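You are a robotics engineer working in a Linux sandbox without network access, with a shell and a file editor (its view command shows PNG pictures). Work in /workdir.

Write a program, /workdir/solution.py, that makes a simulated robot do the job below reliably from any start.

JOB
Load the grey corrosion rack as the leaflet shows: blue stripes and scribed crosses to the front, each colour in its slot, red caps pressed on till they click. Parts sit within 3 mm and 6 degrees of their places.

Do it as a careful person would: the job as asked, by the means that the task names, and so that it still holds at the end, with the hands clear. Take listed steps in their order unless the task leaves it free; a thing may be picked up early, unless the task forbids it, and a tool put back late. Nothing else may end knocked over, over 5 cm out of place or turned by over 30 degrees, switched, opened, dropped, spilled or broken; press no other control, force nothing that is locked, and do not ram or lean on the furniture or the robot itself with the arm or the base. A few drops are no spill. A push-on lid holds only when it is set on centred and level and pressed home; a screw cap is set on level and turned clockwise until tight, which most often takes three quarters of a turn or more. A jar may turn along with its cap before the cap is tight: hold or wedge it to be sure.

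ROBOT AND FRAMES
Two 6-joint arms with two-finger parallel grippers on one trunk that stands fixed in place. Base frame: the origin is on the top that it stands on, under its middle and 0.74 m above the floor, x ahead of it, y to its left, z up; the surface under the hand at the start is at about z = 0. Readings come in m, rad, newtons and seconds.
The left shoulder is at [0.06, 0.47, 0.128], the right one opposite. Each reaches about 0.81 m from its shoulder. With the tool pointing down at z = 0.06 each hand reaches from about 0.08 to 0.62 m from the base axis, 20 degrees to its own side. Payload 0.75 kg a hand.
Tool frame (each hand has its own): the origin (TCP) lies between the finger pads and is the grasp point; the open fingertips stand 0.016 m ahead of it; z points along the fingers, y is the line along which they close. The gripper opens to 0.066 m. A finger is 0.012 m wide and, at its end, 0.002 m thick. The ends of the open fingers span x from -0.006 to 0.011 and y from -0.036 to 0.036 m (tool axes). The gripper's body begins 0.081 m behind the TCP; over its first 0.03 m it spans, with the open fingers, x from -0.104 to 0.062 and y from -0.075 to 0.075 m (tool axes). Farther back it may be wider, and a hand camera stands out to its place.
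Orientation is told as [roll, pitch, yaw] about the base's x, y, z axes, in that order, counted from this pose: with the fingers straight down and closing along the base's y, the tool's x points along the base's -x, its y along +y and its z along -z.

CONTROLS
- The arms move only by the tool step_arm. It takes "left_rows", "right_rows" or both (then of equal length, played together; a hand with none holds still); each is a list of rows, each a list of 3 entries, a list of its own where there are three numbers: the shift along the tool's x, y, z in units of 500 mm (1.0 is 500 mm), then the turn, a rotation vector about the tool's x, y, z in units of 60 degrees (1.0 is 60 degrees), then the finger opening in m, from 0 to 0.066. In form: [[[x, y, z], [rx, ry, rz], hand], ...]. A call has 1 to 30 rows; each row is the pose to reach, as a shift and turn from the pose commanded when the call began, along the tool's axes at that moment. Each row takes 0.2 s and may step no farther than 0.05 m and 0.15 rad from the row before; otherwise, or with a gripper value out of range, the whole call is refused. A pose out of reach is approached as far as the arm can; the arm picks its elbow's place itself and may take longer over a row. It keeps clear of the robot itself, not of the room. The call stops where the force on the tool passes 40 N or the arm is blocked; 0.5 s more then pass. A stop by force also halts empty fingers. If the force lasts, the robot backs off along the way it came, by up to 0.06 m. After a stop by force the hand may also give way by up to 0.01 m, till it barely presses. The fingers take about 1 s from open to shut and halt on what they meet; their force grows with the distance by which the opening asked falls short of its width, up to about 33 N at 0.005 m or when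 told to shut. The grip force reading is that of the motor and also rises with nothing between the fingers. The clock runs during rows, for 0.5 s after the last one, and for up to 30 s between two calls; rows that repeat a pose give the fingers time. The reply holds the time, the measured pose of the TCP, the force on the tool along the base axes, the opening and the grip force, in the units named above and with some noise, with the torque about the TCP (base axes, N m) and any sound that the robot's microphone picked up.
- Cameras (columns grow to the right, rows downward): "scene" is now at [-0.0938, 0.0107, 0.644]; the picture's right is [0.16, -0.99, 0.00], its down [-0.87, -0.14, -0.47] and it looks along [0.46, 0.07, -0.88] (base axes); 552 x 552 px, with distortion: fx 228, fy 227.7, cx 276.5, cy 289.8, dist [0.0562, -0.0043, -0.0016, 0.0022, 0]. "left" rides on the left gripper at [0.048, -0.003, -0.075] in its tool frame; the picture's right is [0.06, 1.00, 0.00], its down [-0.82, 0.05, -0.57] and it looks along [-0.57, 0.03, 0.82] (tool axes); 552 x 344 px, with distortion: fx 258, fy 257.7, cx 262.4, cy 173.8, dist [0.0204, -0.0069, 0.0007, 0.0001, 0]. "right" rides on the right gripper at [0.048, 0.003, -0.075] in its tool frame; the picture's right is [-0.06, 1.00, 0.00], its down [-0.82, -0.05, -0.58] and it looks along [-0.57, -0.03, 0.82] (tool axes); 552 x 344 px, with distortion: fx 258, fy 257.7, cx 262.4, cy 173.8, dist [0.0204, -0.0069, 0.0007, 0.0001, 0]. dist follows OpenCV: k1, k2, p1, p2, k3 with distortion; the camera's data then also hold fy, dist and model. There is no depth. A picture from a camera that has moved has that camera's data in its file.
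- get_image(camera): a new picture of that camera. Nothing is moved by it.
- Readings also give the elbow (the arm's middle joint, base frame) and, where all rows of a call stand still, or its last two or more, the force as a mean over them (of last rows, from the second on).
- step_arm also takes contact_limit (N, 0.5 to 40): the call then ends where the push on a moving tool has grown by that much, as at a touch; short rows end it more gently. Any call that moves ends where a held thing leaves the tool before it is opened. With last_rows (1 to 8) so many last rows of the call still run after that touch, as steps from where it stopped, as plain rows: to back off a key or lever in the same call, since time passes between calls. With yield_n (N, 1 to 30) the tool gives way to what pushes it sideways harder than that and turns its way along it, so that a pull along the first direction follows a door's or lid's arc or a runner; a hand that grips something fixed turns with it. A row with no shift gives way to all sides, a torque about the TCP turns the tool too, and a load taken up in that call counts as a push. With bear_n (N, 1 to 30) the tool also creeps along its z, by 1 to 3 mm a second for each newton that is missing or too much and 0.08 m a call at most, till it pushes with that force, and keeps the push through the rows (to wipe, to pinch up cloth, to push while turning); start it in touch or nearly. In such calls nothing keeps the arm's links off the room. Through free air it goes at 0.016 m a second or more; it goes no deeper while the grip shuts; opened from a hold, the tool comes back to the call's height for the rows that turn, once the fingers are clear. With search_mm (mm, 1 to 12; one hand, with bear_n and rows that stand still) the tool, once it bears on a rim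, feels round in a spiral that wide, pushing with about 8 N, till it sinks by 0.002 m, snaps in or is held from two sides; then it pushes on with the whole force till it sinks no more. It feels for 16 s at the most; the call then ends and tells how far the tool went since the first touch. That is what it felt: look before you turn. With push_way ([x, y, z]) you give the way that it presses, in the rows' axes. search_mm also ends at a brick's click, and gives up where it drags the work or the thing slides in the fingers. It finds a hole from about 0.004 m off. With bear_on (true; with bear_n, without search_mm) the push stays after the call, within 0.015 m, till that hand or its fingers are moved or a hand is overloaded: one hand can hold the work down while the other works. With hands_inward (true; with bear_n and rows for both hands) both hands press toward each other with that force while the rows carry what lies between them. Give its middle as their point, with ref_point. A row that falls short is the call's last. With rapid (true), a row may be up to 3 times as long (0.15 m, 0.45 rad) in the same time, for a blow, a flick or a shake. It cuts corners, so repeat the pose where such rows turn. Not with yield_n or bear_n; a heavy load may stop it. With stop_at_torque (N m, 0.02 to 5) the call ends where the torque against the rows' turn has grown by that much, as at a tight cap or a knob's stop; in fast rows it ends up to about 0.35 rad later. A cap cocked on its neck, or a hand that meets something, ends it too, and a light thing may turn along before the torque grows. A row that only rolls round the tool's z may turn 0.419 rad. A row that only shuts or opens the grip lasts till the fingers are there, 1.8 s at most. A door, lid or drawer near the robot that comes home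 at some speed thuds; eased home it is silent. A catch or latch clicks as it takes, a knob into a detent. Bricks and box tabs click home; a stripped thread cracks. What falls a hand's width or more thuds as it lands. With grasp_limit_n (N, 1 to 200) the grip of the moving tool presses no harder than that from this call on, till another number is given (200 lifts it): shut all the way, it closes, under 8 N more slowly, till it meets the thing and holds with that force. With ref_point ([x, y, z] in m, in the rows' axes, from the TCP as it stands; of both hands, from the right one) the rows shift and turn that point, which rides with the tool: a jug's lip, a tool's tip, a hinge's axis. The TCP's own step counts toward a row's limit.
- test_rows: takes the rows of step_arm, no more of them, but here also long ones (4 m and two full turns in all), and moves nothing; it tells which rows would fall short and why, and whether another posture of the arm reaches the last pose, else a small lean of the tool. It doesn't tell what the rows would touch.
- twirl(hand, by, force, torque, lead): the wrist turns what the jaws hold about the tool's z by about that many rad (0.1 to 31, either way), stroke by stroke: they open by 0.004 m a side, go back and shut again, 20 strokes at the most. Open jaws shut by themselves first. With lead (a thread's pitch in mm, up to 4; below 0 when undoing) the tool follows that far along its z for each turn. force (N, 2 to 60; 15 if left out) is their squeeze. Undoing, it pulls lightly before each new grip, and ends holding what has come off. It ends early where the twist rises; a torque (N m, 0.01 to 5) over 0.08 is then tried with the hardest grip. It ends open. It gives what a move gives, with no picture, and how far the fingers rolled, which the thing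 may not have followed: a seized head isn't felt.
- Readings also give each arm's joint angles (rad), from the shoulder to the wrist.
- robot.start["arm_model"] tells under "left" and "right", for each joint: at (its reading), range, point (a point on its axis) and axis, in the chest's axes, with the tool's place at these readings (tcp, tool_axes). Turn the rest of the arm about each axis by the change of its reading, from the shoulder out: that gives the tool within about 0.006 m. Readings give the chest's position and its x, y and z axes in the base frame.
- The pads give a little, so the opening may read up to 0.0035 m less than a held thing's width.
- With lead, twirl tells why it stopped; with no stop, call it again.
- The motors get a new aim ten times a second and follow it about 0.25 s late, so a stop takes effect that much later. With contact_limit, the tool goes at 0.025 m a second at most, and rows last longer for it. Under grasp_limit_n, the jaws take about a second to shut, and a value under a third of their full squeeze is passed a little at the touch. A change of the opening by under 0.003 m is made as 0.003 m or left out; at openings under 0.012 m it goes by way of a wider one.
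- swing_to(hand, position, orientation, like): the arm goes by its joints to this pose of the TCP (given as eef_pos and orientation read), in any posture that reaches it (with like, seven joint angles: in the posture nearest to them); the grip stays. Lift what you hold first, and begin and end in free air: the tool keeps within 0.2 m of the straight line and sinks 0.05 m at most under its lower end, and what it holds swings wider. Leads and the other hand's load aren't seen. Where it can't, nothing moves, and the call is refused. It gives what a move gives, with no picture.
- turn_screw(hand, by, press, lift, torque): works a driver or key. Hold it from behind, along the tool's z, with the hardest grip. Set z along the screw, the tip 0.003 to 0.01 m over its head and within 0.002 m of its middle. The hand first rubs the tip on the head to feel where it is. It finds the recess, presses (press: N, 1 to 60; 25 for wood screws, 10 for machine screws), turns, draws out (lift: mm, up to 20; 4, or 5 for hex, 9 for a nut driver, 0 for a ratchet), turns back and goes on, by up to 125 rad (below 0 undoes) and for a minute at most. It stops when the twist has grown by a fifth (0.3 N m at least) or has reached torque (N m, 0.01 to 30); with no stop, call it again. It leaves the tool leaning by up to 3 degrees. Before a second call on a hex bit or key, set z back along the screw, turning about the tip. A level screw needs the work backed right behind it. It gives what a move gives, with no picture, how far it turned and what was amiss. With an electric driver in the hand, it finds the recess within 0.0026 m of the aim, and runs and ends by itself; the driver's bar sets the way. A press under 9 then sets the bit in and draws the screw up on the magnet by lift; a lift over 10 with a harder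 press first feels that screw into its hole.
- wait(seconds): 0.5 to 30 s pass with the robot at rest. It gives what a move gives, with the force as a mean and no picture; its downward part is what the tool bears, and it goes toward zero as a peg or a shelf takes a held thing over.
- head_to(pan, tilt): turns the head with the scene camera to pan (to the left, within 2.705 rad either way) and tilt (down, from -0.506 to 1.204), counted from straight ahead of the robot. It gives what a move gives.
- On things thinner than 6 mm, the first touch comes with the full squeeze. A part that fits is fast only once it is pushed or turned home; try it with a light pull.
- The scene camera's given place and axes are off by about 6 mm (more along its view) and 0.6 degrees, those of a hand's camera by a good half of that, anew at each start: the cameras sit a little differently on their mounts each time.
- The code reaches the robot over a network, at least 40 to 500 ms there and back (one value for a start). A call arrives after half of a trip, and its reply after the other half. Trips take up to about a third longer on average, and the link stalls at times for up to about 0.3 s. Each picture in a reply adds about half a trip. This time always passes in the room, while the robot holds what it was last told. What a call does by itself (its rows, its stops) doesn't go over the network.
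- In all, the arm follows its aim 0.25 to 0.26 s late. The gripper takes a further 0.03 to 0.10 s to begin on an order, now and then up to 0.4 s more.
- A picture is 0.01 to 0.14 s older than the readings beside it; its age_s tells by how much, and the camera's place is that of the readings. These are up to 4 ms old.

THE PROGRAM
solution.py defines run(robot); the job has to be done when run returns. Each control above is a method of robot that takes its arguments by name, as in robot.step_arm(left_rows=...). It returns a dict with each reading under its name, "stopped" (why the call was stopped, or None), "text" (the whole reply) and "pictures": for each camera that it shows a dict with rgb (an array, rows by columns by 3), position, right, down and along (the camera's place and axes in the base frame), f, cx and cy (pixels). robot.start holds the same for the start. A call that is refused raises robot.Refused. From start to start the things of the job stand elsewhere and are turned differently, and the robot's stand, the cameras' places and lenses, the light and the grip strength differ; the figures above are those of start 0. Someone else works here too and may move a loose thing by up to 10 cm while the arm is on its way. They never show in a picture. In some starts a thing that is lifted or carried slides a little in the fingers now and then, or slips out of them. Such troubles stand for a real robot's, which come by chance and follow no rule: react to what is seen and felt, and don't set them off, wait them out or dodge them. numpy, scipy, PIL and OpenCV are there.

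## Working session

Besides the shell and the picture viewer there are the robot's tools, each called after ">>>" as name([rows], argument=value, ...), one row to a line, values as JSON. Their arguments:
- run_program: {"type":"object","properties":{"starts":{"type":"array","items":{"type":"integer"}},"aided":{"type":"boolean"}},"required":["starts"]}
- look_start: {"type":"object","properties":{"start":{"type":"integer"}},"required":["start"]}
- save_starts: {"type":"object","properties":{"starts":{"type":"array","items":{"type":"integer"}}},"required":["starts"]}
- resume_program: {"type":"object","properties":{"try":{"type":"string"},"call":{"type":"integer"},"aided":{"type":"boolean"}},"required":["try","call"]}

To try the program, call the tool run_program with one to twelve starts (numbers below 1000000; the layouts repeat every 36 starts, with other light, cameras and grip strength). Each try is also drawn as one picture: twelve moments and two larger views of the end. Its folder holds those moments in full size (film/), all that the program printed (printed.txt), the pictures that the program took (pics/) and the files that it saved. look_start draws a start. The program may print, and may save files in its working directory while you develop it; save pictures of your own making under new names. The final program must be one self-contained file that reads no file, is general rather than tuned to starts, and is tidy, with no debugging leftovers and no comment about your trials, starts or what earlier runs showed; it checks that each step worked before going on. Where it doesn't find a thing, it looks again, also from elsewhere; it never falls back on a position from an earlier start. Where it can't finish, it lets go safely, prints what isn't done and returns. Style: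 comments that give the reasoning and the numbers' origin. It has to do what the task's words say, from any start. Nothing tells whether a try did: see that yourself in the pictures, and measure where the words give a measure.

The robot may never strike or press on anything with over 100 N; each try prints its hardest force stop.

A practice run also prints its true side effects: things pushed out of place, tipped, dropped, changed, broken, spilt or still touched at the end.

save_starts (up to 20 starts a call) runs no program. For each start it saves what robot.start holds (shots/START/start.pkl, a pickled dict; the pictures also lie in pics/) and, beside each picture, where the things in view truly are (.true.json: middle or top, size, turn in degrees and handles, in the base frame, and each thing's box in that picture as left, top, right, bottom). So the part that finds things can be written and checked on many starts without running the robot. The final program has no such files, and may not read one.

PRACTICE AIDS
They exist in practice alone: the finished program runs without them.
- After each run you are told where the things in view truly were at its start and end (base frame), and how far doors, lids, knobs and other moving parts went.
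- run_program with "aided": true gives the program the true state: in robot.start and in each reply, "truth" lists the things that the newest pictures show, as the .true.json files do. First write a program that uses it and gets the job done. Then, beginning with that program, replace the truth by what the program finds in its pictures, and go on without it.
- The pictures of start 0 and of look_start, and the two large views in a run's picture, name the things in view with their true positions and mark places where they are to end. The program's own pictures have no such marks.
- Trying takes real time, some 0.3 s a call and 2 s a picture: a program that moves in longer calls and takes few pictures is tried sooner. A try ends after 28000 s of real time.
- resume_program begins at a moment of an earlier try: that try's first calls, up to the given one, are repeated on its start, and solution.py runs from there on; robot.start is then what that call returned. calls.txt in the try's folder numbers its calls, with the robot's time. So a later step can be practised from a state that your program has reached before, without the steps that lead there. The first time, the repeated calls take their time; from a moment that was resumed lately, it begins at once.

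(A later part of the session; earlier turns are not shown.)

```bash
cd /workdir && cat src/p4*.py
```

```text
from p3_things import *


# ----------------------------------------------------------------------------------------------
# Pictures: colours, and fitting the models' edges to them
# ----------------------------------------------------------------------------------------------

PANEL_COLOURS = ("red", "yellow", "green", "black")


def ramp(x, low, high):
    return np.clip((x - low) / (high - low), 0, 1)


class View:
    def __init__(self, picture):
        self.height, self.width = picture["rgb"].shape[:2]
        self.focal = np.array([picture["f"], picture.get("fy", picture["f"])])
        self.centre = np.array([picture["cx"], picture["cy"]])
        self.distortion = np.array(picture.get("dist", np.zeros(5)), float)
        U, _, V = np.linalg.svd(np.c_[picture["right"], picture["down"], picture["along"]])
        self.T = pose(U @ V, picture["position"])
        self.rgb = cv2.GaussianBlur(picture["rgb"].astype(np.float32), (0, 0), 0.7)
        self.dx = cv2.Sobel(self.rgb, -1, 1, 0, scale=1 / 8)
        self.dy = cv2.Sobel(self.rgb, -1, 0, 1, scale=1 / 8)
        self.free = np.ones((self.height, self.width), bool)
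        self.colours, self.layers = {}, {}
        self.limbs = []             # parts of the other arm, which may hide things
        self.mount = None           # a hand camera's nominal place in the tool frame

    @property
    def eye(self):
        return self.T[:3, 3]

    def pixels(self, points):
        """Pixels of points given in the camera's frame."""
        x, y = np.clip(points[:, :2] / points[:, 2:].clip(1e-3), -2, 2).T
        k1, k2, p1, p2, k3 = self.distortion
        r = x * x + y * y
        gain = 1 + r * (k1 + r * (k2 + r * k3))
        return np.stack([x * gain + 2 * p1 * x * y + p2 * (r + 2 * x * x),
                         y * gain + 2 * p2 * x * y + p1 * (r + 2 * y * y)], 1) * self.focal + self.centre

    def project(self, points):
        return self.pixels(apply(inv(self.T), np.reshape(points, (-1, 3))))

    def rays(self, uv):
        K = np.array([[self.focal[0], 0, self.centre[0]], [0, self.focal[1], self.centre[1]], UP])
        xy = cv2.undistortPoints(np.array(uv, float).reshape(-1, 1, 2), K, self.distortion)[:, 0]
        return np.c_[xy, np.ones(len(xy))] @ self.T[:3, :3].T

    def on_level(self, uv, z):
        """Where the pixels' rays meet the level z."""
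        rays = self.rays(uv)
        return self.eye + rays * (z - self.eye[2]) / rays[:, 2:].clip(None, -1e-3)

    def lookup(self, image, uv):
        u, v = np.round(uv[..., 0]).astype(int), np.round(uv[..., 1]).astype(int)
        return image[v.clip(0, self.height - 1), u.clip(0, self.width - 1)]

    def sees(self, uv, border=2):
        inside = (uv >= border) & (uv < (self.width - 1 - border, self.height - 1 - border))
        return inside.all(-1) & self.lookup(self.free, uv)

    def paint(self, hulls, grow=0):
        """Mask of the convex bodies with these corner points."""
        mask = np.zeros((self.height, self.width), np.uint8)
        for corners in hulls:
            points = apply(inv(self.T), corners)
            if points[:, 2].max() > 0.01:
                outline = cv2.convexHull(np.round(self.pixels(points) * 8).astype(np.int32))
                cv2.fillConvexPoly(mask, outline, 1, shift=3)
        if grow:
            mask = cv2.dilate(mask, cv2.getStructuringElement(cv2.MORPH_ELLIPSE, (2 * grow + 1,) * 2))
        return mask > 0

    def covered_by(self, things, grow=0):
        return self.paint([apply(t.T, hull) for t in things for hull in t.shape.hulls], grow)

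    def without(self, things):
        """This picture with the things blanked out."""
        view = copy(self)
        view.free, view.layers = self.free & ~self.covered_by(things, 1), {}
        return view

    def mask_fingers(self, tcp, gap, grow):
        hulls = []
        for side in (1, -1):
            sections = [[(x, side * (gap / 2 + y), s[0]) for x in s[1:3] for y in s[3:5]]
                        for s in FINGER * MM]
            hulls += [apply(tcp, a + b) for a, b in zip(sections, sections[1:])]
        self.free = ~self.paint(hulls, grow)

    def set_colours(self, table):
        """Colours are judged as ratios to the table's, which takes out cast and exposure.
        The bounds lie between the clusters that the things' pixels form in these ratios."""
        r, g, b = np.moveaxis(np.log((self.rgb + 4) / (table + 4)), -1, 0).astype(np.float32)
        u, v, light = r - g, g - b, np.log((self.rgb.sum(-1) + 12) / (table.sum() + 12))
        c = self.colours
        c["red"] = ramp(u, 0.25, 0.65) * ramp(0.45 * u - v, -0.1, 0.05)
        c["orange"] = ramp(u - 0.2 * v, 0.27, 0.4) * ramp(v - 0.45 * u, 0, 0.15) * ramp(u + v, 0.7, 1.1)
        c["yellow"] = ramp(v, 0.5, 0.9) * ramp(-u, -0.5, -0.38)
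        c["green"] = ramp(-u, 0.15, 0.45) * ramp(v, 0, 0.15)
        c["blue"] = ramp(-v, 0.22, 0.4)
        c["black"] = ramp(-light, 0.8, 1.2) * ramp(-np.hypot(u, v), -0.35, -0.2)
        c["grey"] = ramp(-v, 0.025, 0.07) * ramp(-light, 0.08, 0.25) * ramp(light, -1.5, -1.2)
        c["cream"] = ramp(u + v, 0.06, 0.12) * ramp(-u - v, -0.4, -0.3) * ramp(light, -0.3, -0.1)
        c["white"] = ramp(light, -0.1, 0.4)
        c["bright"] = ramp(light, 0.12, 0.28)
        c["panel"] = np.max([c[name] for name in PANEL_COLOURS], 0)
        c["wood or panel"] = np.maximum(c["panel"], ramp(u + v, 0.2, 0.4) * ramp(-light, 0.2, 0.5))

    def edges_of(self, thing, others):
        """The thing's edge points that show: in the base frame, as pixels, and their normals."""
        T = thing.T
        points, tangents = thing.shape.edges(apply(inv(T), self.eye))
        points, tangents = apply(T, points), tangents @ T[:3, :3].T
        uv = self.project(points)
        shown = self.sees(uv) & ((points - self.eye) @ self.T[:3, 2] > 0.02)
        way = thing.middle - self.eye
        reach = thing.shape.radius / np.linalg.norm(way)
        for other in {thing, *others, *self.limbs}:
            to_other = other.middle - self.eye
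            if angle(way, to_other) < 1.5 * (reach + other.shape.radius / np.linalg.norm(to_other)):
                back = inv(other.T)
                shown[shown] = ~other.shape.hides(apply(back, points[shown]), apply(back, self.eye))
        along = self.project(points[shown] + tangents[shown] * 1e-4) - uv[shown]
        along /= np.linalg.norm(along, axis=1, keepdims=True) + 1e-12
        return points[shown], uv[shown], along[:, ::-1] * (1, -1)

    def unexplained(self, things):
        """Mask of the sharp edges that none of the things accounts for."""
        flat = [t for t in things if t.kind in (RACK, TRAY)]
        known = self.covered_by([t for t in things + self.limbs if t not in flat], 3).astype(np.uint8)
        for thing in flat:
            for spot in self.edges_of(thing, things)[1]:
                cv2.circle(known, tuple(spot.astype(int).tolist()), 5, 1, -1)
        sharp = (np.sqrt((self.dx ** 2 + self.dy ** 2).mean(-1)) > 5) & (known == 0)
        return cv2.morphologyEx(sharp.astype(np.uint8), cv2.MORPH_CLOSE, np.ones((5, 5))) > 0

    def match(self, uv, normals, reach):
        """For each edge point: how far along its normal the picture's edge lies, and a weight."""
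        offsets = np.arange(-reach - 1, reach + 1.01, 0.5)
        spots = uv[:, None] + offsets[:, None] * normals[:, None]
        slope = 0
        for k in (-1, 0, 1):
            grid = (spots + k * normals[:, None, ::-1] * (1, -1)).astype(np.float32)
            for image, n in ((self.dx, normals[:, None, :1]), (self.dy, normals[:, None, 1:])):
                slope = slope + cv2.remap(image, grid, None, cv2.INTER_LINEAR) * n / 3
        slope = np.sqrt((slope ** 2).mean(-1)) * self.sees(spots, 1)
        before, mid, after = slope[:, :-2], slope[:, 1:-1], slope[:, 2:]
        peak = (mid >= before) & (mid > after) & (before > 0) & (after > 0)
        best = (peak * mid / (mid + 6) * np.exp(-(offsets[1:-1] / reach) ** 2)).argmax(1)
        peak, a, b, c = (x[np.arange(len(best)), best] for x in (peak, before, mid, after))
        miss = offsets[best + 1] + 0.25 * (a - c) / np.minimum(a - 2 * b + c, -1e-6)
        # The grain gives slopes of up to about 1.5 grey levels a pixel.
        return miss * peak, peak * (b > 1.5) * b * b / (b * b + 9)

    def evidence(self, colour, blur):
        """Four images for correlation: edge direction (doubled angle) and the colour's slope."""
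        if (colour, blur) not in self.layers:
            power = (self.dx ** 2 + self.dy ** 2).mean(-1) + 1e-6
            weight = 1 / ((np.sqrt(power) + 3) * np.sqrt(power))
            layers = [(self.dx ** 2 - self.dy ** 2).mean(-1) * weight,
                      (2 * self.dx * self.dy).mean(-1) * weight]
            for order in ((1, 0), (0, 1)):
                layers.append(cv2.Sobel(self.colours[colour], cv2.CV_32F, *order, scale=3 / 8)
                              if colour else 0 * weight)
            image = np.dstack(layers).astype(np.float32) * self.free[..., None]
            self.layers[colour, blur] = cv2.GaussianBlur(image, (0, 0), blur) * np.float32(blur ** 0.5)
        return self.layers[colour, blur]

    def best_shift(self, group, others, reach):
        """The shift in the picture that lays the group's edges best on it, and a score."""
        found = [self.edges_of(thing, others) for thing in group]
        uv, normals = np.vstack([f[1] for f in found]), np.vstack([f[2] for f in found])
        if len(uv) < 8:
            return 0.0, np.zeros(2)
        # On the outline, the thing's colour has to grow towards the inside.
        mask = self.covered_by(group).astype(np.float32)
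        inward = self.lookup(mask, uv + 2 * normals) - self.lookup(mask, uv - 2 * normals)
        nx, ny = normals.T
        spots = np.round(uv).astype(int)
        low, size = spots.min(0), np.ptp(spots, axis=0) + 1
        kernel = np.zeros((size[1], size[0], 4), np.float32)
        np.add.at(kernel, tuple((spots - low).T[::-1]),
                  np.c_[nx * nx - ny * ny, 2 * nx * ny, inward * nx, inward * ny] / (len(uv) + 10))
        image = self.evidence(group[0].colour, int(1 + size.max() / 130))
        image = cv2.copyMakeBorder(image, *[reach] * 4, cv2.BORDER_CONSTANT)
        window = image[low[1]:low[1] + size[1] + 2 * reach, low[0]:low[0] + size[0] + 2 * reach]
        _, score, _, spot = cv2.minMaxLoc(cv2.matchTemplate(window, kernel, cv2.TM_CCORR))
        return score, np.array(spot, float) - reach


def search(view, group, others, reach, yaws=(0,)):
    """Slide and turn the group's first thing on its level to where it fits the picture best."""
    thing = group[0]
    start, middle = thing.T, thing.middle
    pixels = int(np.clip(reach * view.focal[0] / np.linalg.norm(middle - view.eye), 3, 120))
    results = []
    for yaw in yaws:
        thing.T = at(*middle, yaw) @ at(*-middle) @ start
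        score, shift = view.best_shift(group, others, pixels)
        step = view.on_level(view.project(middle) + shift, middle[2])[0] - middle
        results.append((score, shifted(thing.T, step)))
    score, thing.T = max(results, key=lambda result: result[0])
    return score


def fit(views, group, others, frame, spread, reaches=(4, 3, 2, 1.5, 1.5), expected=None):
    """Move the group's first thing till the edges lie on those in the pictures (Gauss-Newton,
    with outliers weighted down). It is expected at `expected`, give or take `spread` in the axes
    of `frame`. Returns the share of the edge points that were found, and the information matrix."""
    thing = group[0]
    expected = thing.T if expected is None else expected
    x = difference(frame, thing.T @ inv(expected) @ frame)
    prior = np.diag(1 / np.array(spread) ** 2)
    share, information = 0.0, prior * 0
    for reach in reaches:
        rows, misses, weights = [], [], []
        for view in views:
            for member in group:
                points, uv, normals = view.edges_of(member, others)
                if len(points):
                    miss, weight = view.match(uv, normals, reach)
                    moves = [nudged(frame, step) @ inv(frame) for step in np.eye(6) * 1e-5]
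                    rows.append(np.array([((view.project(apply(move, points)) - uv) * normals).sum(1)
                                          for move in moves]).T / 1e-5)
                    misses.append(miss)
                    weights.append(weight)
        if not rows:
            return 0.0, prior * 0
        J, miss, weight = np.vstack(rows), np.concatenate(misses), np.concatenate(weights)
        step = np.zeros(6)
        for k in range(5):
            scale = max(reach / (2 + k), 0.5)
            # Neighbouring points share their errors, so each counts for less than one.
            w = 0.3 * weight / (1 + ((miss - J @ step) / scale) ** 2) ** 2 / scale ** 2
            information = J.T @ (J * w[:, None])
            step = np.linalg.solve(information + prior, J.T @ (w * miss) - prior @ x)
        x += step
        thing.T = nudged(frame, x) @ inv(frame) @ expected
        share = ((weight > 0.25) & (np.abs(miss - J @ step) < 1)).sum() / (len(miss) + 5)
    return share, information
```

```bash
cd /workdir && cat src/p1*.py src/p2*.py
```

```text
from collections import Counter, namedtuple
from copy import copy
from itertools import product

import cv2
import numpy as np
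from scipy.spatial.transform import Rotation

MM = 0.001
DEG = np.pi / 180
UP = np.array([0.0, 0.0, 1.0])


class Trouble(Exception):
    """A step did not come out as intended; whoever catches this decides what to try next."""


# ----------------------------------------------------------------------------------------------
# Poses (4 x 4 matrices)
# ----------------------------------------------------------------------------------------------

def rot_x(a):
    c, s = np.cos(a), np.sin(a)
    return np.array([[1, 0, 0], [0, c, -s], [0, s, c]])


def rot_y(a):
    c, s = np.cos(a), np.sin(a)
    return np.array([[c, 0, s], [0, 1, 0], [-s, 0, c]])


def rot_z(a):
    c, s = np.cos(a), np.sin(a)
    return np.array([[c, -s, 0], [s, c, 0], [0, 0, 1]])


def rot_of(vector):
    return cv2.Rodrigues(np.array(vector, float))[0]


def vector_of(R):
    return Rotation.from_matrix(R).as_rotvec()


def pose(R=np.eye(3), p=(0, 0, 0)):
    T = np.eye(4)
    T[:3, :3], T[:3, 3] = R, p
    return T


def at(x=0.0, y=0.0, z=0.0, yaw=0.0):
    return pose(rot_z(yaw), (x, y, z))


def inv(T):
    return pose(T[:3, :3].T, -T[:3, :3].T @ T[:3, 3])


def apply(T, points):
    return np.asarray(points) @ T[:3, :3].T + T[:3, 3]


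def shifted(T, step):
    """T moved by a step that is given in the base frame."""
    return pose(T[:3, :3], T[:3, 3] + step)


def nudged(T, x):
    """T moved by x = (shift, rotation vector), both in T's own axes."""
    return T @ pose(rot_of(x[3:6]), x[:3])


def difference(A, B):
    """The x for which nudged(A, x) is B."""
    E = inv(A) @ B
    return np.r_[E[:3, 3], vector_of(E[:3, :3])]


def exceeds(x, shift, turn):
    """Is this difference of poses more than so many mm or degrees?"""
    return np.linalg.norm(x[:3]) > shift * MM or np.linalg.norm(x[3:]) > turn * DEG


def yaw_of(T):
    return np.arctan2(-T[0, 1], T[1, 1])


def heading(v):
    return np.arctan2(v[1], v[0])


def unit(v):
    return np.asarray(v) / (np.linalg.norm(v) + 1e-12)


def angle(u, v):
    return np.arccos(np.clip(unit(u) @ unit(v), -1, 1))


# ----------------------------------------------------------------------------------------------
# The arms' kinematics. Lengths and ranges are those of robot.start["arm_model"]. Of the seven
# joint readings the third never moves; the signs below make both arms follow the same formulas.
# ----------------------------------------------------------------------------------------------

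SIDE = {"left": 1, "right": -1}
JOINT_SIGN = {"left": np.array([-1, 1, 1, -1, 1, -1]), "right": np.ones(6)}
JOINT_LOW = np.array([-3.054, -1.815, 0.035, -3.054, -1.833, -3.054])
JOINT_HIGH = np.array([3.054, 1.222, 3.107, 3.054, 2.199, 3.054])
UPPER_ARM = np.array([0.06, 0.0, 0.3])
FOREARM, WRIST_TO_TCP = 0.3, 0.1998
FINGERS_DOWN = np.diag([-1.0, 1.0, -1.0])


def shoulder(hand):
    return np.array([0.06, 0.47 * SIDE[hand], 0.128])


def chain(hand, q):
    """The TCP's pose, and a point and the axis of each joint."""
    base = shoulder(hand)
    R1 = rot_z(q[0])
    R2 = R1 @ rot_y(q[1])
    R3 = R2 @ rot_y(q[2])
    R5 = R3 @ rot_z(q[3]) @ rot_y(q[4])
    elbow = base + R2 @ UPPER_ARM
    wrist = elbow + R3[:, 2] * FOREARM
    tcp = pose(R5 @ rot_z(q[5]), wrist + R5[:, 2] * WRIST_TO_TCP)
    return (tcp, np.array([base, base, elbow, wrist, wrist, wrist]),
            np.array([UP, R2[:, 1], R3[:, 1], R3[:, 2], R5[:, 1], R5[:, 2]]))


def forward(hand, q):
    return chain(hand, q)[0]


def jacobian(hand, q):
    tcp, points, axes = chain(hand, q)
    return np.vstack([np.cross(axes, tcp[:3, 3] - points).T, axes.T])


def postures(hand, T):
    """The two elbow-up joint sets (wrist bent either way) that reach T, limits not checked."""
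    wrist = T[:3, 3] - T[:3, 2] * WRIST_TO_TCP - shoulder(hand)
    out, upper = np.hypot(wrist[0], wrist[1]), np.linalg.norm(UPPER_ARM)
    cosine = (wrist @ wrist - upper ** 2 - FOREARM ** 2) / (2 * upper * FOREARM)
    if abs(cosine) > 1:
        return []
    bend, crank = np.arccos(cosine), np.arctan2(UPPER_ARM[0], UPPER_ARM[2])
    q1 = np.arctan2(wrist[1], wrist[0])
    q2 = (np.arctan2(out, wrist[2]) - crank
          - np.arctan2(FOREARM * np.sin(bend), upper + FOREARM * cosine))
    M = (rot_z(q1) @ rot_y(q2 + bend + crank)).T @ T[:3, :3]
    return [np.array([q1, q2, bend + crank, np.arctan2(s * M[1, 2], s * M[0, 2]),
                      s * np.arccos(np.clip(M[2, 2], -1, 1)),
                      np.arctan2(s * M[2, 1], -s * M[2, 0])]) for s in (1, -1)]


def tool_pose(p, yaw=0.0, tilt=0.0, spin=0.0):
    """Fingers down, then tilted to point towards the direction yaw, then spun about themselves."""
    return pose(rot_z(yaw) @ rot_y(-tilt) @ FINGERS_DOWN @ rot_z(spin), p)


def gravity_torque(hand, q, load=0.0):
    """Torque on each joint from a load (kg) and the links (masses published for this arm type)."""
    tcp, points, axes = chain(hand, q)
    base, elbow, wrist = points[0], points[2], points[3]
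    links = [(0.79, base + 0.68 * (elbow - base)), (0.32, elbow + 0.35 * (wrist - elbow)),
             (0.41, elbow + 0.84 * (wrist - elbow)), (0.115, wrist + 0.047 * tcp[:3, 2]),
             (0.85, wrist + 0.125 * tcp[:3, 2] - 0.017 * tcp[:3, 0]), (load, tcp[:3, 3])]
    torque = np.zeros(6)
    for n, (mass, centre) in enumerate(links, 2):
        lever = centre - points[:n]
        torque[:n] += 9.81 * mass * (lever[:, 0] * axes[:n, 1] - lever[:, 1] * axes[:n, 0])
    return torque
from p1_geometry import *


# ----------------------------------------------------------------------------------------------
# Moving one arm precisely in spite of its soft joints
# ----------------------------------------------------------------------------------------------

# Each joint behaves like a spring with dry friction: it rests below its aim in proportion to the
# gravity torque, and trails it by a fixed band in the direction in which it last turned. The
# figures (rad per N m, rad) come from comparing aims with joint readings.
SAG = np.array([0, 2.25, 1.7, 0, 4, 0]) * 1e-3
BAND = np.array([2, 4, 6.5, 3, 3.5, 3]) * 1e-3
BAND_PER_TORQUE = np.array([0, 1.1, 0, 0, 0, 0]) * 1e-3
STIFFNESS = np.array([43, 265, 227, 10.45, 37.1, 10.4])       # N m per rad
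WIDE_OPEN = 0.066


class Arm:
    def __init__(self, robot, hand):
        self.robot, self.hand = robot, hand
        # Calibration: joint offsets, joint flex per N m, camera mount error, shift of the base.
        self.errors = np.zeros(21)
        self.held, self.grasp, self.load, self.clicked = None, None, 0.0, False
        self.trim = np.zeros((2, 6))        # what this arm's sag and bands differ by from the above
        self.read(robot.start)
        self.aim, self.opening, self.anchored = self.q.copy(), WIDE_OPEN, False

    def read(self, reply):
        """Take in the readings. The TCP's pose has more digits than the joints, so use both."""
        get = lambda name: np.array(reply[f"{self.hand}_{name}"], float)
        q = get("joint angles")[[0, 1, 3, 4, 5, 6]] * JOINT_SIGN[self.hand]
        R = Rotation.from_euler("xyz", get("orientation")).as_matrix() @ FINGERS_DOWN
        T = forward(self.hand, q)
        weight = 1 / np.repeat([1e-4, 4e-4], 3)
        miss = np.r_[get("eef_pos") - T[:3, 3], vector_of(R @ T[:3, :3].T)] * weight
        J = jacobian(self.hand, q) * weight[:, None]
        self.q = q + np.linalg.solve(J.T @ J + np.eye(6) / 5e-4 ** 2, J.T @ miss)
        self.T, self.gap, self.reply = self.true_pose(self.q), float(get("opening")), reply
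        self.clicked |= any(word in str(reply.get("heard")) for word in ("snap", "click"))

    def true_pose(self, q, errors=None):
        """Where the TCP truly is at these joint readings."""
        e = self.errors if errors is None else errors
        flex = e[6:12] * gravity_torque(self.hand, q, self.load)
        return shifted(forward(self.hand, q + e[:6] + flex), e[18:21])

    def solutions(self, T, margin=0.08):
        """Joint readings at which the TCP truly is at T."""
        e = self.errors
        found = [q - e[:6] for q in postures(self.hand, shifted(T, -e[18:21]))]
        return [q - e[6:12] * gravity_torque(self.hand, q, self.load) for q in found
                if np.all(q > JOINT_LOW + margin) and np.all(q < JOINT_HIGH - margin)]

    def solve(self, T, near):
        found = [q for q in self.solutions(T, 0.02) if np.abs(q - near).max() < 1.0]
        if not found:
            raise Trouble(f"the {self.hand} arm cannot reach that far")
        return min(found, key=lambda q: np.abs(q - near).sum())

    def lag(self, q):
        """Where the joints rest relative to their aim, and the friction band round that."""
        torque = gravity_torque(self.hand, q)
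        extra = (gravity_torque(self.hand, q, self.load) - torque) / STIFFNESS
        return self.trim + [SAG * torque + extra, BAND + BAND_PER_TORQUE * np.abs(torque)]

    def command(self, control, aim, **arguments):
        try:
            reply = control(**arguments)
        except self.robot.Refused as refusal:
            raise Trouble(f"a move of the {self.hand} arm was refused: {refusal}") from None
        self.read(reply)
        self.aim, self.anchored = aim, not reply["stopped"]
        if reply["stopped"]:
            self.aim = self.q - self.lag(self.q)[0]
            raise Trouble(f"the {self.hand} arm was stopped: {reply['stopped']}")

    def send(self, aims, opening=None, **options):
        """Take the motors through the given aims. A row may go 0.05 m and 0.15 rad."""
        def rows_between(a, b):
            if not exceeds(difference(forward(self.hand, a), forward(self.hand, b)), 48, 8.3):
                return [b]
            return rows_between(a, (a + b) / 2) + rows_between((a + b) / 2, b)

        aims = [q for pair in zip([self.aim] + aims, aims) for q in rows_between(*pair)]
        self.opening = self.opening if opening is None else opening
        for k in range(0, len(aims), 30):
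            start, part = forward(self.hand, self.aim), aims[k:k + 30]
            steps = [difference(start, forward(self.hand, q)) for q in part]
            rows = [[list(x[:3] / 0.5), list(x[3:] / (60 * DEG)), float(self.opening)] for x in steps]
            self.command(self.robot.step_arm, part[-1], **{self.hand + "_rows": rows}, **options)

    def follow(self, path, rest=True, learn=False):
        """Lead each joint along the path by its friction band. To rest, the aims then go back to
        the middle of the bands, where the joints do not creep on. What a move through free air
        misses by can serve to trim sag and bands."""
        before, lead, aims = self.q, np.zeros(6), []
        for q in path:
            sag, band = self.lag(q)
            lead, before = np.clip(lead + (q - before) / 0.0015, -1, 1), q
            aims.append(q - sag + band * lead)
        self.send(aims + [aims[-1], aims[-1], path[-1] - sag] * rest)
        if learn:
            miss = np.clip(self.q - path[-1], -0.006, 0.006)
            self.trim = np.clip(self.trim + 0.2 * miss * [np.abs(lead), -lead], [-1.5 * BAND, -0.5 * BAND], 1.5 * BAND)

    def line(self, T, step=0.012, point=(0, 0, 0), **options):
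        """Straight to T, in steps of at most `step` a row that shorten towards the end.
        Shoulder and elbow jump rather than turn by less than 3 or 4 mrad; so they then stay as
        they are, and the wrist brings `point` (tool axes) over its place instead."""
        x = difference(self.T, T)
        rows = int(max(np.linalg.norm(x[:3]) / step, np.linalg.norm(x[3:]) / 0.08) * 1.4) + 1
        path = [self.q]
        for s in np.arange(1, rows + 1) / rows:
            path.append(self.solve(nudged(self.T, x * (1 - (1 - s) ** 1.4)), path[-1]))
        path = np.array(path[1:])
        still = np.abs(path - self.q).max(0) < (0, 0.003, 0.004, 0, 0, 0)
        if still.any():
            J = jacobian(self.hand, self.q)
            J[:3] += np.cross(J[3:].T, self.T[:3, :3] @ point).T
            J /= np.array([0.3 * MM, 0.3 * MM, 2 * MM, 0.01, 0.01, 0.01])[:, None]
            left_out = (path - self.q)[:, still]
            path[:, ~still] += np.linalg.lstsq(J[:, ~still], J[:, still] @ left_out.T, rcond=0.01)[0].T
            path[:, still] -= left_out
        self.follow(path, **options)

    def settle(self, T, points, tolerance, slack):
        """Go to T, and again till these points (tool axes) are over their places. A height that
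        is within the slack is kept, so that the coarse shoulder need not move once more."""
        rise = 0.0
        for attempt in range(5):
            self.line(shifted(T, UP * rise), point=np.mean(points, 0), learn=True)
            miss = apply(self.T, points) - apply(T, points)
            level = abs(miss[:, 2].mean()) < slack
            if level and np.hypot(*miss.T[:2]).max() < tolerance * (1 + attempt / 4):
                break
            rise = miss[:, 2].mean() * level

    def glide(self, corners):
        """Through free air, straight in joint space from each of the postures to the next."""
        path = [self.q]
        for a, b in zip([self.q] + corners, corners):
            poses = [forward(self.hand, q) for q in np.linspace(a, b, 6)]
            steps = np.array([difference(*pair) for pair in zip(poses, poses[1:])]).reshape(-1, 2, 3)
            # The lead over friction takes up some of the way that a row may go.
            rows = int(5 * (np.linalg.norm(steps, axis=2) / (0.038, 0.125)).max()) + 1
            shares = (np.arange(rows + 1) + 0.5) / rows if rows > 2 else np.arange(1, rows + 1) / rows
            path += [a + (b - a) * share for share in shares.clip(0, 1)]
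        self.follow(path[1:], rest=False)
        if np.linalg.norm(self.T[:3, 3] - self.true_pose(path[-1])[:3, 3]) > 0.008:
            self.anchor(self.solve(self.true_pose(path[-1]), self.q))

    def anchor(self, q):
        """Rows count from the pose last commanded, which is unknown at the start and after a stop.
        A swing to a posture close by makes it known."""
        aim = q - self.lag(q)[0]
        T = forward(self.hand, aim)
        self.command(self.robot.swing_to, aim, hand=self.hand, position=list(T[:3, 3]),
                     orientation=list(Rotation.from_matrix(T[:3, :3] @ FINGERS_DOWN).as_euler("xyz")),
                     like=list(np.insert(aim * JOINT_SIGN[self.hand], 2, 0.0)))

    def fingers(self, opening, **options):
        self.send([self.aim] * 2, opening, **options)

    def grips(self, width):
        """The pads give, so the opening reads about 1 mm less than the width of what they hold."""
        return abs(self.gap + 0.7 * MM - width) < 2.5 * MM and self.gap > 0.5 * MM

    def relax(self):
        """Aim at where the arm is, so that it neither presses nor springs when it lets go."""
        self.send([self.q - self.lag(self.q)[0]])
```

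```bash
cd /workdir && cat src/p5*.py src/p6*.py
```

```text
from p4_vision import *


# ----------------------------------------------------------------------------------------------
# Finding things in one picture
# ----------------------------------------------------------------------------------------------

TABLE_LOW, TABLE_HIGH = np.array([-0.1, -0.7]), np.array([0.85, 0.7])     # the part that is searched
ON_LEVEL = (0.02, 0.02, 0.3 * MM, 0.002, 0.002, 0.3)       # free to slide and turn, but resting


def on_table(points):
    return ((points[..., :2] > TABLE_LOW) & (points[..., :2] < TABLE_HIGH)).all(-1)


def support(things, point):
    """The flat thing under this point (None for the table), and the height of its top."""
    for thing in things:
        top = {RACK: RACK_TOP, TRAY: TRAY_TOP}.get(thing.kind)
        if top and np.all(np.abs(apply(inv(thing.T), point)[:2]) < thing.shape.boxes[0][1, :2]):
            return thing, top * MM
    return None, 0.0


def group_of(thing, things):
    """The thing, with those that sit in it so snugly that their edges show its place too."""
    snug = {STAND: PANEL, RACK: BAR}.get(thing.kind)
    return [thing] + [t for t in things if t.carrier is thing and t.seat and t.kind is snug]


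def blobs(view, mask, kind):
    """Middles of the patches in the mask that could be a thing of this kind, largest first."""
    joined = cv2.morphologyEx((mask & view.free).astype(np.uint8), cv2.MORPH_CLOSE, np.ones((3, 3)))
    _, _, stats, centres = cv2.connectedComponentsWithStats(joined)
    height = apply(kind.rests[0], kind.shape.middle)[2]
    sides = np.sort(np.ptp(kind.shape.corners, axis=0))
    found = []
    for area, uv in zip(stats[1:, cv2.CC_STAT_AREA], centres[1:]):
        point = view.on_level(uv, height)[0]
        scale = view.focal[0] / ((point - view.eye) @ view.T[:3, 2])
        if on_table(point) and 0.08 < area / (sides[1] * sides[2] * scale ** 2) < 5:
            found.append((area, tuple(uv)))
    return [np.array(uv) for _, uv in sorted(found, reverse=True)]


def coverage(view, thing, others):
    """How much of the thing's outline in the picture is filled with its colour."""
    if thing.colour is None:
        return 0.5
    points = np.vstack([apply(thing.T, hull.mean(0) + share * (hull - hull.mean(0)))
                        for hull in thing.shape.hulls for share in (0.2, 0.45, 0.7)])
    shown = view.sees(view.project(points))
    for other in others + view.limbs:
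        if other is not thing and other is not thing.carrier:
            back = inv(other.T)
            shown &= ~other.shape.hides(apply(back, points), apply(back, view.eye))
    return view.lookup(view.colours[thing.colour], view.project(points))[shown].sum() / (shown.sum() + 1)


def plausibility(view, thing, others):
    """Less than 1 if little of the thing shows, or if it would be stuck in another."""
    edges = len(thing.shape.edges(apply(inv(thing.T), view.eye))[0])
    skin = apply(thing.T, thing.kind.skin)
    stuck = any(other.shape.distance(apply(inv(other.T), skin)).min() < -4 * MM - other.doubt / 2
                for other in others if other.carrier is not thing)
    return min(1, len(view.edges_of(thing, others)[0]) / (0.3 * edges)) * (0.4 if stuck else 1)


def recognise(view, thing, things, uv, reach):
    """Try each way in which the thing can rest near this pixel; keep the best, return its score."""
    kind, group = thing.kind, group_of(thing, things)
    others = [t for t in things if t is not thing]
    step, results = (10 if kind.shape.radius > 0.1 else 20) * DEG, []
    for rest in kind.rests:
        middle = apply(rest, kind.shape.middle)
        carrier, level = support(others, view.on_level(uv, middle[2] + 0.01)[0])
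        if kind in (RACK, TRAY, STAND, LEAFLET):
            carrier, level = None, 0.0
        point = view.on_level(uv, middle[2] + level)[0]
        upright, trials = kind.turned and abs(rest[2, 2]) > 0.9, []
        for yaw in [0] if upright else np.arange(-kind.swivel * DEG, kind.swivel * DEG, step):
            thing.put(at(*point, yaw) @ at(*-middle) @ rest, carrier)
            trials.append((search(view, group, others, reach), thing.T))
        for _, T in sorted(trials, key=lambda trial: -trial[0])[:4]:
            thing.put(T, carrier)
            search(view, group, others, reach / 3, [0] if upright else np.linspace(-step, step, 5) / 2)
            score = fit([view], group, others, at(*thing.middle), ON_LEVEL)[0] / 2
            score = (score + view.best_shift(group, others, 1)[0]) * plausibility(view, thing, others)
            # From afar, a standing funnel looks much like one that lies a little farther off.
            results.append((score * (1.15 if upright and kind is FUNNEL else 1), thing.T, carrier))
    score, T, carrier = max(results, key=lambda result: result[0])
    thing.put(T, carrier)
    return score


def discover(view, thing, things, tries=3):
    """Look for the thing at the largest patches of its colour, with all that could be taken for it
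    blanked out. Returns a score, pose and carrier for each patch, the best first."""
    alike = {CAP: (FUNNEL, PANEL), BAR: (TRAY,), PANEL: (CAP, FUNNEL, STAND)}.get(thing.kind, ())
    others = [t for t in things if t is not thing and t.carrier is not thing]
    known = [t for t in others if t.kind in (thing.kind, *alike)]
    # The leaflet has pictures of all parts. Only a funnel is tall enough to show in front of it.
    known += [Thing(LEAFLET, t.T @ at(z=0.07 * (thing.kind is FUNNEL))) for t in others if t.kind is LEAFLET]
    if thing.colour:
        mask = view.colours["bright" if thing.kind is BAR else thing.colour] > (0.3 if thing.kind is CAP else 0.5)
    else:
        mask = view.unexplained(others)
    mask &= ~view.covered_by(known + [Thing(MOUNTS, STANDING)], 2)
    view, results = view.without(known), []
    for uv in blobs(view, mask, thing.kind)[:tries]:
        score = recognise(view, thing, things, uv, max(0.6 * thing.shape.radius, 0.012))
        results.append((score, thing.T, thing.carrier))
    return sorted(results, key=lambda result: -result[0])


def sample(view, image, thing, points, others):
    """Mean of the image at those points of the thing (mm) that show; nan if too few do."""
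    points = apply(thing.T, np.array(points) * MM)
    uv = view.project(points)
    shown = view.sees(uv)
    for other in others:
        back = inv(other.T)
        shown &= ~other.shape.hides(apply(back, points), apply(back, view.eye))
    return view.lookup(image, uv)[shown].mean(0) if shown.mean() > 0.3 else np.nan


def read_stripe(view, bar, others):
    """Turn the bar's frame so that the blue stripe is at its front. The stripe is 1.5 mm thick
    and reaches the top, so from behind it still shows as a blue line."""
    blue = cv2.dilate(view.colours["blue"], np.ones((3, 3)))
    front, back = (np.nanmax([0] + [sample(view, blue, bar, [(x, y, z) for y in range(-100, 101, 5)], others)
                                    for z in (13, 22)]) for x in (-16, 16))
    if back > front:
        bar.T = bar.T @ at(0.8 * MM, yaw=np.pi)
    return abs(front - back) > 0.15


def read_panel(view, panel, others):
    """Read the panel's colour, and turn its frame so that the cross is at its front. The cross
    is the only thing on a panel that has much blue in it."""
    x = np.sign(apply(inv(panel.T), view.eye)[0])
    plain = [(x, y, z) for y, z in product((-4, 0, 4), (60, 65, 70))]
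    plain += [(x, y, z) for y, z in product((-20, -16, 16, 20), (42, 45, 48))]
    cross = [(x, 0.73 * s * d, 46.5 + d) for s, d in product((1, -1), range(-16, 17, 2))]
    shares = [sample(view, view.colours[name], panel, plain, others) for name in PANEL_COLOURS]
    blue = cv2.dilate(view.rgb[..., 2], np.ones((3, 3)))
    contrast = sample(view, blue, panel, cross, others) / sample(view, blue, panel, plain, others)
    face_on = abs(unit(view.eye - panel.middle) @ panel.T[:3, 0])
    if not (np.max(shares) > 0.4 and contrast > 0 and face_on > 0.25):
        return False
    panel.colour = PANEL_COLOURS[np.argmax(shares)]
    if (contrast > 1.25) != (x < 0):
        panel.T = panel.T @ at(yaw=np.pi)
    return True
from p5_find import *


# ----------------------------------------------------------------------------------------------
# Planning: grasps, postures and ways that keep clear of everything
# ----------------------------------------------------------------------------------------------

# Least room kept round the fingers and round the rest of the arm in slow, straight moves, and
# round everything on the way between places. The arm follows a straight line to about 1.5 mm.
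FINGER_ROOM, BODY_ROOM, TRAVEL_ROOM = 1.5 * MM, 4 * MM, 18 * MM
APPROACH = 0.06         # the open hand comes and goes this far along its own axis
HOVER = 0.022           # a part is measured this far above the mouth of its seat
CEILING = 0.36          # high enough to carry anything over the loaded rack
CAMERA = np.array([0.048, 0, -0.075])
SIGHT = np.array([-np.sin(20 * DEG), 0, np.cos(20 * DEG)])     # the fingers hide least this way

HARDEST = 18.0          # a comfortable plan costs 0 to 4; one dearer than this is not tried

# A way to hold a kind: its width there, the squeeze (N), the points of it that may lie between the
# pads (y, z), how far beyond the TCP, the room on each side of it for the open fingers, the hand's
# slant against its axis, the headings of that slant and the hand's spins (degrees), and a cost.
# Earlier choices are preferred.
Grip = namedtuple("Grip", "width force points depths plays slants headings spins cost",
                  defaults=[range(0, 91, 15), [0], [0, 180], 0.0])
GRIPS = {
    ROD: [Grip(12, 25, [(0, 64), (0, 52)], [4, 12], [9, 4])],
    CAP: [Grip(15, 16, [(0, 11)], [7, 10, 13], [7, 3.5]),
          Grip(20, 12, [(0, 10)], [11, 13], [6, 3], [90], spins=[90, -90], cost=4)],       # by its ends
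    TUBE: [Grip(24, 20, [(0, 80), (0, 60)], [4, 8], [9, 4])],
    FUNNEL: [Grip(54, 12, [(0, 67)], [2, 9], [6], range(0, 76, 15)),
             Grip(8, 15, [(0, 23)], [9, 12], [8, 4], [75, 90, 105], cost=4)],              # by its spout
    BAR: [Grip(31, 33, [(0, 13), (30, 13), (-30, 13)], [6, 10], [9, 4], [0, 10, 20, 30, 40, 48], [90, -90])],
    PANEL: [Grip(2, 33, [(0, 62), (12, 62), (-12, 62)], [4, 10], [13, 7], range(0, 51, 10), [90, -90]),
            Grip(50, 25, [(0, 62), (0, 52)], [12], [7, 4], [90, 75, 60], [0, 180], cost=5)],   # by its edges
}
# Masses (kg), from how far the arm sinks under them; the other parts are too light to matter.
MASS = {ROD: 0.03, TUBE: 0.02, BAR: 0.17, PANEL: 0.02}

Grasp = namedtuple("Grasp", "cost local opening grip")      # local: the thing in the tool frame
Station = namedtuple("Station", "cost q place")             # where the fingers close or open
Plan = namedtuple("Plan", "cost arm thing grasp pick seat put")


class Room:
    """The things as obstacles, as they stand at this moment."""

    def __init__(self, things, floor=0.0):
        self.things, self.floor = things, floor
        self.backs = [inv(thing.T) for thing in things]
        corners = [apply(thing.T, thing.shape.corners) for thing in things]
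        self.low = np.array([c.min(0) - thing.doubt for c, thing in zip(corners, things)])
        self.high = np.array([c.max(0) + thing.doubt for c, thing in zip(corners, things)])

    def gap(self, points, most):
        """The least distance of the points from anything, if under `most`."""
        least = min(most, points[:, 2].min() - self.floor)
        low, high = self.low - most, self.high + most
        for k in np.flatnonzero(((low < points.max(0)) & (high > points.min(0))).all(1)):
            near, thing = points[((points > low[k]) & (points < high[k])).all(1)], self.things[k]
            if len(near):
                least = min(least, thing.shape.distance(apply(self.backs[k], near)).min() - thing.doubt)
        return least

    def spare(self, arm, q, opening, most, held=None):
        """How much more than the least room the arm has at q; below 0 if too little."""
        parts = arm_parts(arm, q, opening)[:4]
        if held:
            parts.append((held.kind, parts[2][1] @ held.local))
        for (kind, T), room in zip(parts, (FINGER_ROOM, FINGER_ROOM, BODY_ROOM, BODY_ROOM, 0)):
            most = self.gap(apply(T, kind.skin), most + room) - room
            if most < 0:
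                break
        return most

    def free(self, arm, q):
        return self.spare(arm, q, arm.gap, TRAVEL_ROOM, arm.held) > TRAVEL_ROOM - 1e-6

    def allows(self, arm, a, b):
        """Is the straight way in joint space free? It is tried about every 4 cm."""
        count = int(np.abs(b - a) @ (0.6, 0.6, 0.45, 0.2, 0.25, 0.15) / 0.04) + 3
        return all(self.free(arm, q) for q in np.linspace(a, b, count)[1:-1])

    def hidden(self, points, eye):
        return np.any([thing.shape.hides(apply(back, points), apply(back, eye))
                       for thing, back in zip(self.things, self.backs)], 0)


def strain(q):
    """Cost of a posture: a stretched or folded elbow and a straight wrist make fine moves hard."""
    if q[2] < 0.55 or abs(q[4]) < 0.2:
        return np.inf
    over = np.array([(1.0 - q[2]) / 0.3, (q[2] - 2.6) / 0.15, (0.45 - abs(q[4])) / 0.15,
                     (q[4] - 2.0) / 0.15]).clip(0)
    return over @ over + 0.15 * q[3] ** 2 + 0.05 * q[5] ** 2 + 1.0 * (q[4] < 0)


def step_up(arm, q, drift=(0, 0, 0)):
    """The posture one rung above q, drawn in where the arm would be stretched, or None."""
    T = shifted(arm.true_pose(q), UP * 0.025 + drift)
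    wrist = apply(T, (0, 0, -WRIST_TO_TCP)) - shoulder(arm.hand)
    beyond = np.hypot(*wrist[:2]) - np.sqrt(max(0.592 ** 2 - wrist[2] ** 2, 0))
    T = shifted(T, -np.clip(beyond, 0, 0.03) * unit(wrist * (1, 1, 0)))
    return next((n for n in arm.solutions(T, 0.03) if np.abs(n - q).max() < 0.5 and abs(n[4]) > 0.12), None)


def ladder(arm, q, room=None):
    """Postures that lead up from q, edging away from what is in the way. They may start in a
    tight place, but do not make it tighter."""
    spare = lambda n: room.spare(arm, n, arm.gap, TRAVEL_ROOM, arm.held) if room else TRAVEL_ROOM
    rungs, spares = [q], [spare(q)]
    while arm.true_pose(rungs[-1])[2, 3] < CEILING:
        options = []
        for drift in [np.zeros(3)] + [rot_z(a * DEG)[:, 0] * 0.02 for a in range(0, 360, 45)]:
            n = step_up(arm, rungs[-1], drift)
            if n is not None:
                options.append((min(spare(n), spare((n + rungs[-1]) / 2) + 4 * MM) - 0.1 * np.linalg.norm(drift), n))
                if not drift.any() and options[0][0] >= min(TRAVEL_ROOM - 1e-6, spares[-1] - 0.5 * MM):
                    break
        if not options or max(o[0] for o in options) < min(spares[0], 2 * MM) - 3 * MM:
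            break
        rungs.append(max(options, key=lambda option: option[0])[1])
        spares.append(spare(rungs[-1]))
    return rungs


def crossing(arm, start, goal, room):
    """Postures that lead up from the start, across as low as is free, and down to the goal. An
    empty hand crosses above the loose parts if it can, in case one of them has been moved."""
    ladders = [ladder(arm, q, room) for q in (start, goal)]
    above = copy(room)
    for above.floor in [room.floor] if arm.held else [max(room.floor, 0.07), room.floor]:
        ends = [[rungs[:k + 1] for k, q in enumerate(rungs) if above.free(arm, q)] for rungs in ladders]
        for up, down in sorted(product(*ends), key=lambda pair: len(pair[0]) + len(pair[1])):
            if above.allows(arm, up[-1], down[-1]):
                return up[1:] + down[::-1]
    return None


def escapes(arm, room):
    """Short straight moves that give a hand in a tight place more room, as postures."""
    now = room.spare(arm, arm.q, arm.gap, TRAVEL_ROOM, arm.held)
    for way in (-arm.T[:3, 2], unit(UP - arm.T[:3, 2]), UP, unit(shoulder(arm.hand) + UP * 0.3 - arm.T[:3, 3])):
        path = [arm.q]
        for distance in (0.01, 0.02, 0.035, 0.05, 0.07):
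            path += [q for q in arm.solutions(shifted(arm.T, way * distance), 0.03)
                     if np.abs(q - path[-1]).max() < 0.5][:1]
        spare = [room.spare(arm, q, arm.gap, TRAVEL_ROOM, arm.held) for q in path[1:]]
        if len(spare) == 5 and min(spare) > min(now, 0) - 1 * MM and spare[-1] > now:
            yield path[1:]


def route(arm, goal, room):
    """A free way to the goal; if need be, the hand turns at a place high before its shoulder."""
    corners = crossing(arm, arm.q, goal, room)
    for turn in (0.4, -0.2, 0.9):
        if corners is None:
            way = -turn * SIDE[arm.hand]
            via = arm.solutions(tool_pose(apply(at(*shoulder(arm.hand), way), (0.3, 0, 0.22)), way, 0.6))[0]
            first = crossing(arm, arm.q, np.r_[via[:5], arm.q[5]], room)
            second = first and crossing(arm, np.r_[via[:5], goal[5]], goal, room)
            if second and room.allows(arm, first[-1], np.r_[via[:5], goal[5]]):
                corners = first + [np.r_[via[:5], goal[5]]] + second
    return corners


def viewpoints(arm, point, distances, tilts, spins=(0,)):
    """Postures from which the hand's camera looks at the point, each with the camera's place."""
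    ahead = heading(point - shoulder(arm.hand))
    for distance, tilt, turn, spin in product(distances, tilts, range(-180, 180, 30), spins):
        R = tool_pose(point, ahead + turn * DEG, tilt * DEG, spin * DEG)[:3, :3]
        eye = point - distance * R @ SIGHT
        for q in arm.solutions(pose(R, eye - R @ CAMERA)):
            if strain(q) < 2 and q[4] > 0 and abs(q[3]) < 1.6:
                yield q, eye


def grasps(thing):
    """All ways to hold the thing, with a cost for slant and for the later choices."""
    found = []
    for grip in GRIPS[thing.kind]:
        numbered = map(enumerate, (grip.points, grip.depths, grip.plays))
        for ((a, (y, z)), (b, depth), (c, play)), slant, spin in product(product(*numbered), grip.slants, grip.spins):
            cost = grip.cost + ((slant - grip.slants[0]) / 40) ** 2 + 0.4 * (spin * slant > 0)
            for way in grip.headings[:1 + (slant > 0)]:
                tool = tool_pose((0, y * MM, z * MM), way * DEG, slant * DEG, spin * DEG)
                local = at(PAD_MIDDLE_X, 0, depth * MM) @ inv(tool)
                if thing.shape.distance(apply(inv(local), HAND.skin)).min() > BODY_ROOM:
                    found.append(Grasp(cost + 1.5 * (a > 0) + 0.4 * b + c, local, (grip.width + 2 * play) * MM, grip))
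    return sorted(found, key=lambda grasp: grasp.cost)


def turns(kind, base, place):
    """The place, with a round thing turned in all ways that leave the fingers closing level."""
    if not kind.turned:
        return [place]
    upright = abs((base @ place.local)[2, 2]) > 0.9
    return [place._replace(local=place.local @ at(yaw=a * DEG)) for a in range(0, 360, 15 if upright else 180)]


def way_out(T, depth):
    """The direction in which a thing at T comes free."""
    return T[:3, 2] if depth else UP


def stations(arm, grasp, base, places):
    found, back = [], inv(grasp.local)
    for place in places:
        tool = base @ place.local @ back
        if tool[2, 2] < 0.1:
            found += [Station(strain(q) + place.cost, q, place) for q in arm.solutions(tool)]
    return sorted((s for s in found if s.cost < np.inf), key=lambda s: s.cost)


def tightness(arm, grasp, base, station, room):
    """Cost for the lack of room at a station and on the straight ways into and out of it."""
    T = base @ station.place.local
    tool, spare = T @ inv(grasp.local), 8 * MM
    out = way_out(T, station.place.depth) * (station.place.depth + HOVER)
    for step, shares in ((-APPROACH * tool[:3, 2], (0, 0.15, 0.35, 0.65, 1)), (out, (0.3, 0.65, 1))):
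        q = station.q
        for share in shares:
            found = [n for n in arm.solutions(shifted(tool, share * step), 0.05)
                     if np.abs(n - q).max() < 0.6 and n[2] > 0.45 and abs(n[4]) > 0.15]
            if not found:
                return np.inf
            q = found[0]
            spare = room.spare(arm, q, grasp.opening, spare)
            if spare < 0:
                return np.inf
    return 2.5 * (1 - spare / (8 * MM)) ** 2


class Moves:
    """Plans for moving one thing. What is found out for a grasp at one seat serves for all plans."""

    def __init__(self, arms, thing, obstacles):
        self.thing, self.room = thing, Room([t for t in obstacles if t is not thing])
        self.here = Seat(thing.kind, thing, STANDING, thing.seat.home.depth / MM if thing.seat else 0)
        self.choices = list(product(grasps(thing), arms))
        self.in_hand = [(arm.grasp._replace(cost=0.0, local=thing.local), arm) for arm in arms if arm.held is thing]
        self.reached, self.best = {}, {}

    def reach(self, grasp, arm, seat, taking):
        """The postures for taking the thing from the seat or putting it there, room apart."""
        key = id(grasp), arm, seat, taking
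        if key not in self.reached:
            base = seat.pose(STANDING)
            places = [p for place in ([seat.home] if taking else seat.entries) for p in turns(seat.kind, base, place)]
            self.reached[key] = stations(arm, grasp, base, places)
        return self.reached[key]

    def station(self, grasp, arm, seat, taking):
        """The cheapest of these postures with the room counted in, or None."""
        key = id(grasp), arm, seat, taking
        if key not in self.best:
            best = Station(HARDEST, None, None)
            for station in self.reach(grasp, arm, seat, taking):
                if station.cost < best.cost:
                    cost = station.cost + tightness(arm, grasp, seat.pose(STANDING), station, self.room)
                    best = station._replace(cost=cost) if cost < best.cost else best
            self.best[key] = best if best.place else None
        return self.best[key]

    def can_take(self):
        return bool(self.in_hand) or any(self.station(*choice, self.here, True) for choice in self.choices)

    def plan(self, seat, limit, source=None):
        """The cheapest way under `limit` to bring the thing to the seat, or None. It is taken from
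        the seat `source` if that is given, else from where it is, which may be in a hand."""
        held, best = self.in_hand and not source, None
        ends = [(seat, False)] if held else [(seat, False), (source, True)] if source else [(self.here, True), (seat, False)]
        for grasp, arm in self.in_hand if held else self.choices:
            cost = grasp.cost + 2.0 * sum(a is arm and s is seat and np.allclose(local, grasp.local, atol=0.05)
                                          for a, local, s in self.thing.failures)
            if cost >= limit or not all(self.reach(grasp, arm, *end) for end in ends):
                continue
            if cost + sum(self.reach(grasp, arm, *end)[0].cost for end in ends) < limit and all(
                    self.station(grasp, arm, *end) for end in ends):
                chosen = {end[1]: self.station(grasp, arm, *end) for end in ends}
                cost += sum(station.cost for station in chosen.values())
                if cost < limit:
                    best, limit = Plan(cost, arm, self.thing, grasp, chosen.get(True), seat, chosen[False]), cost
        return best
```

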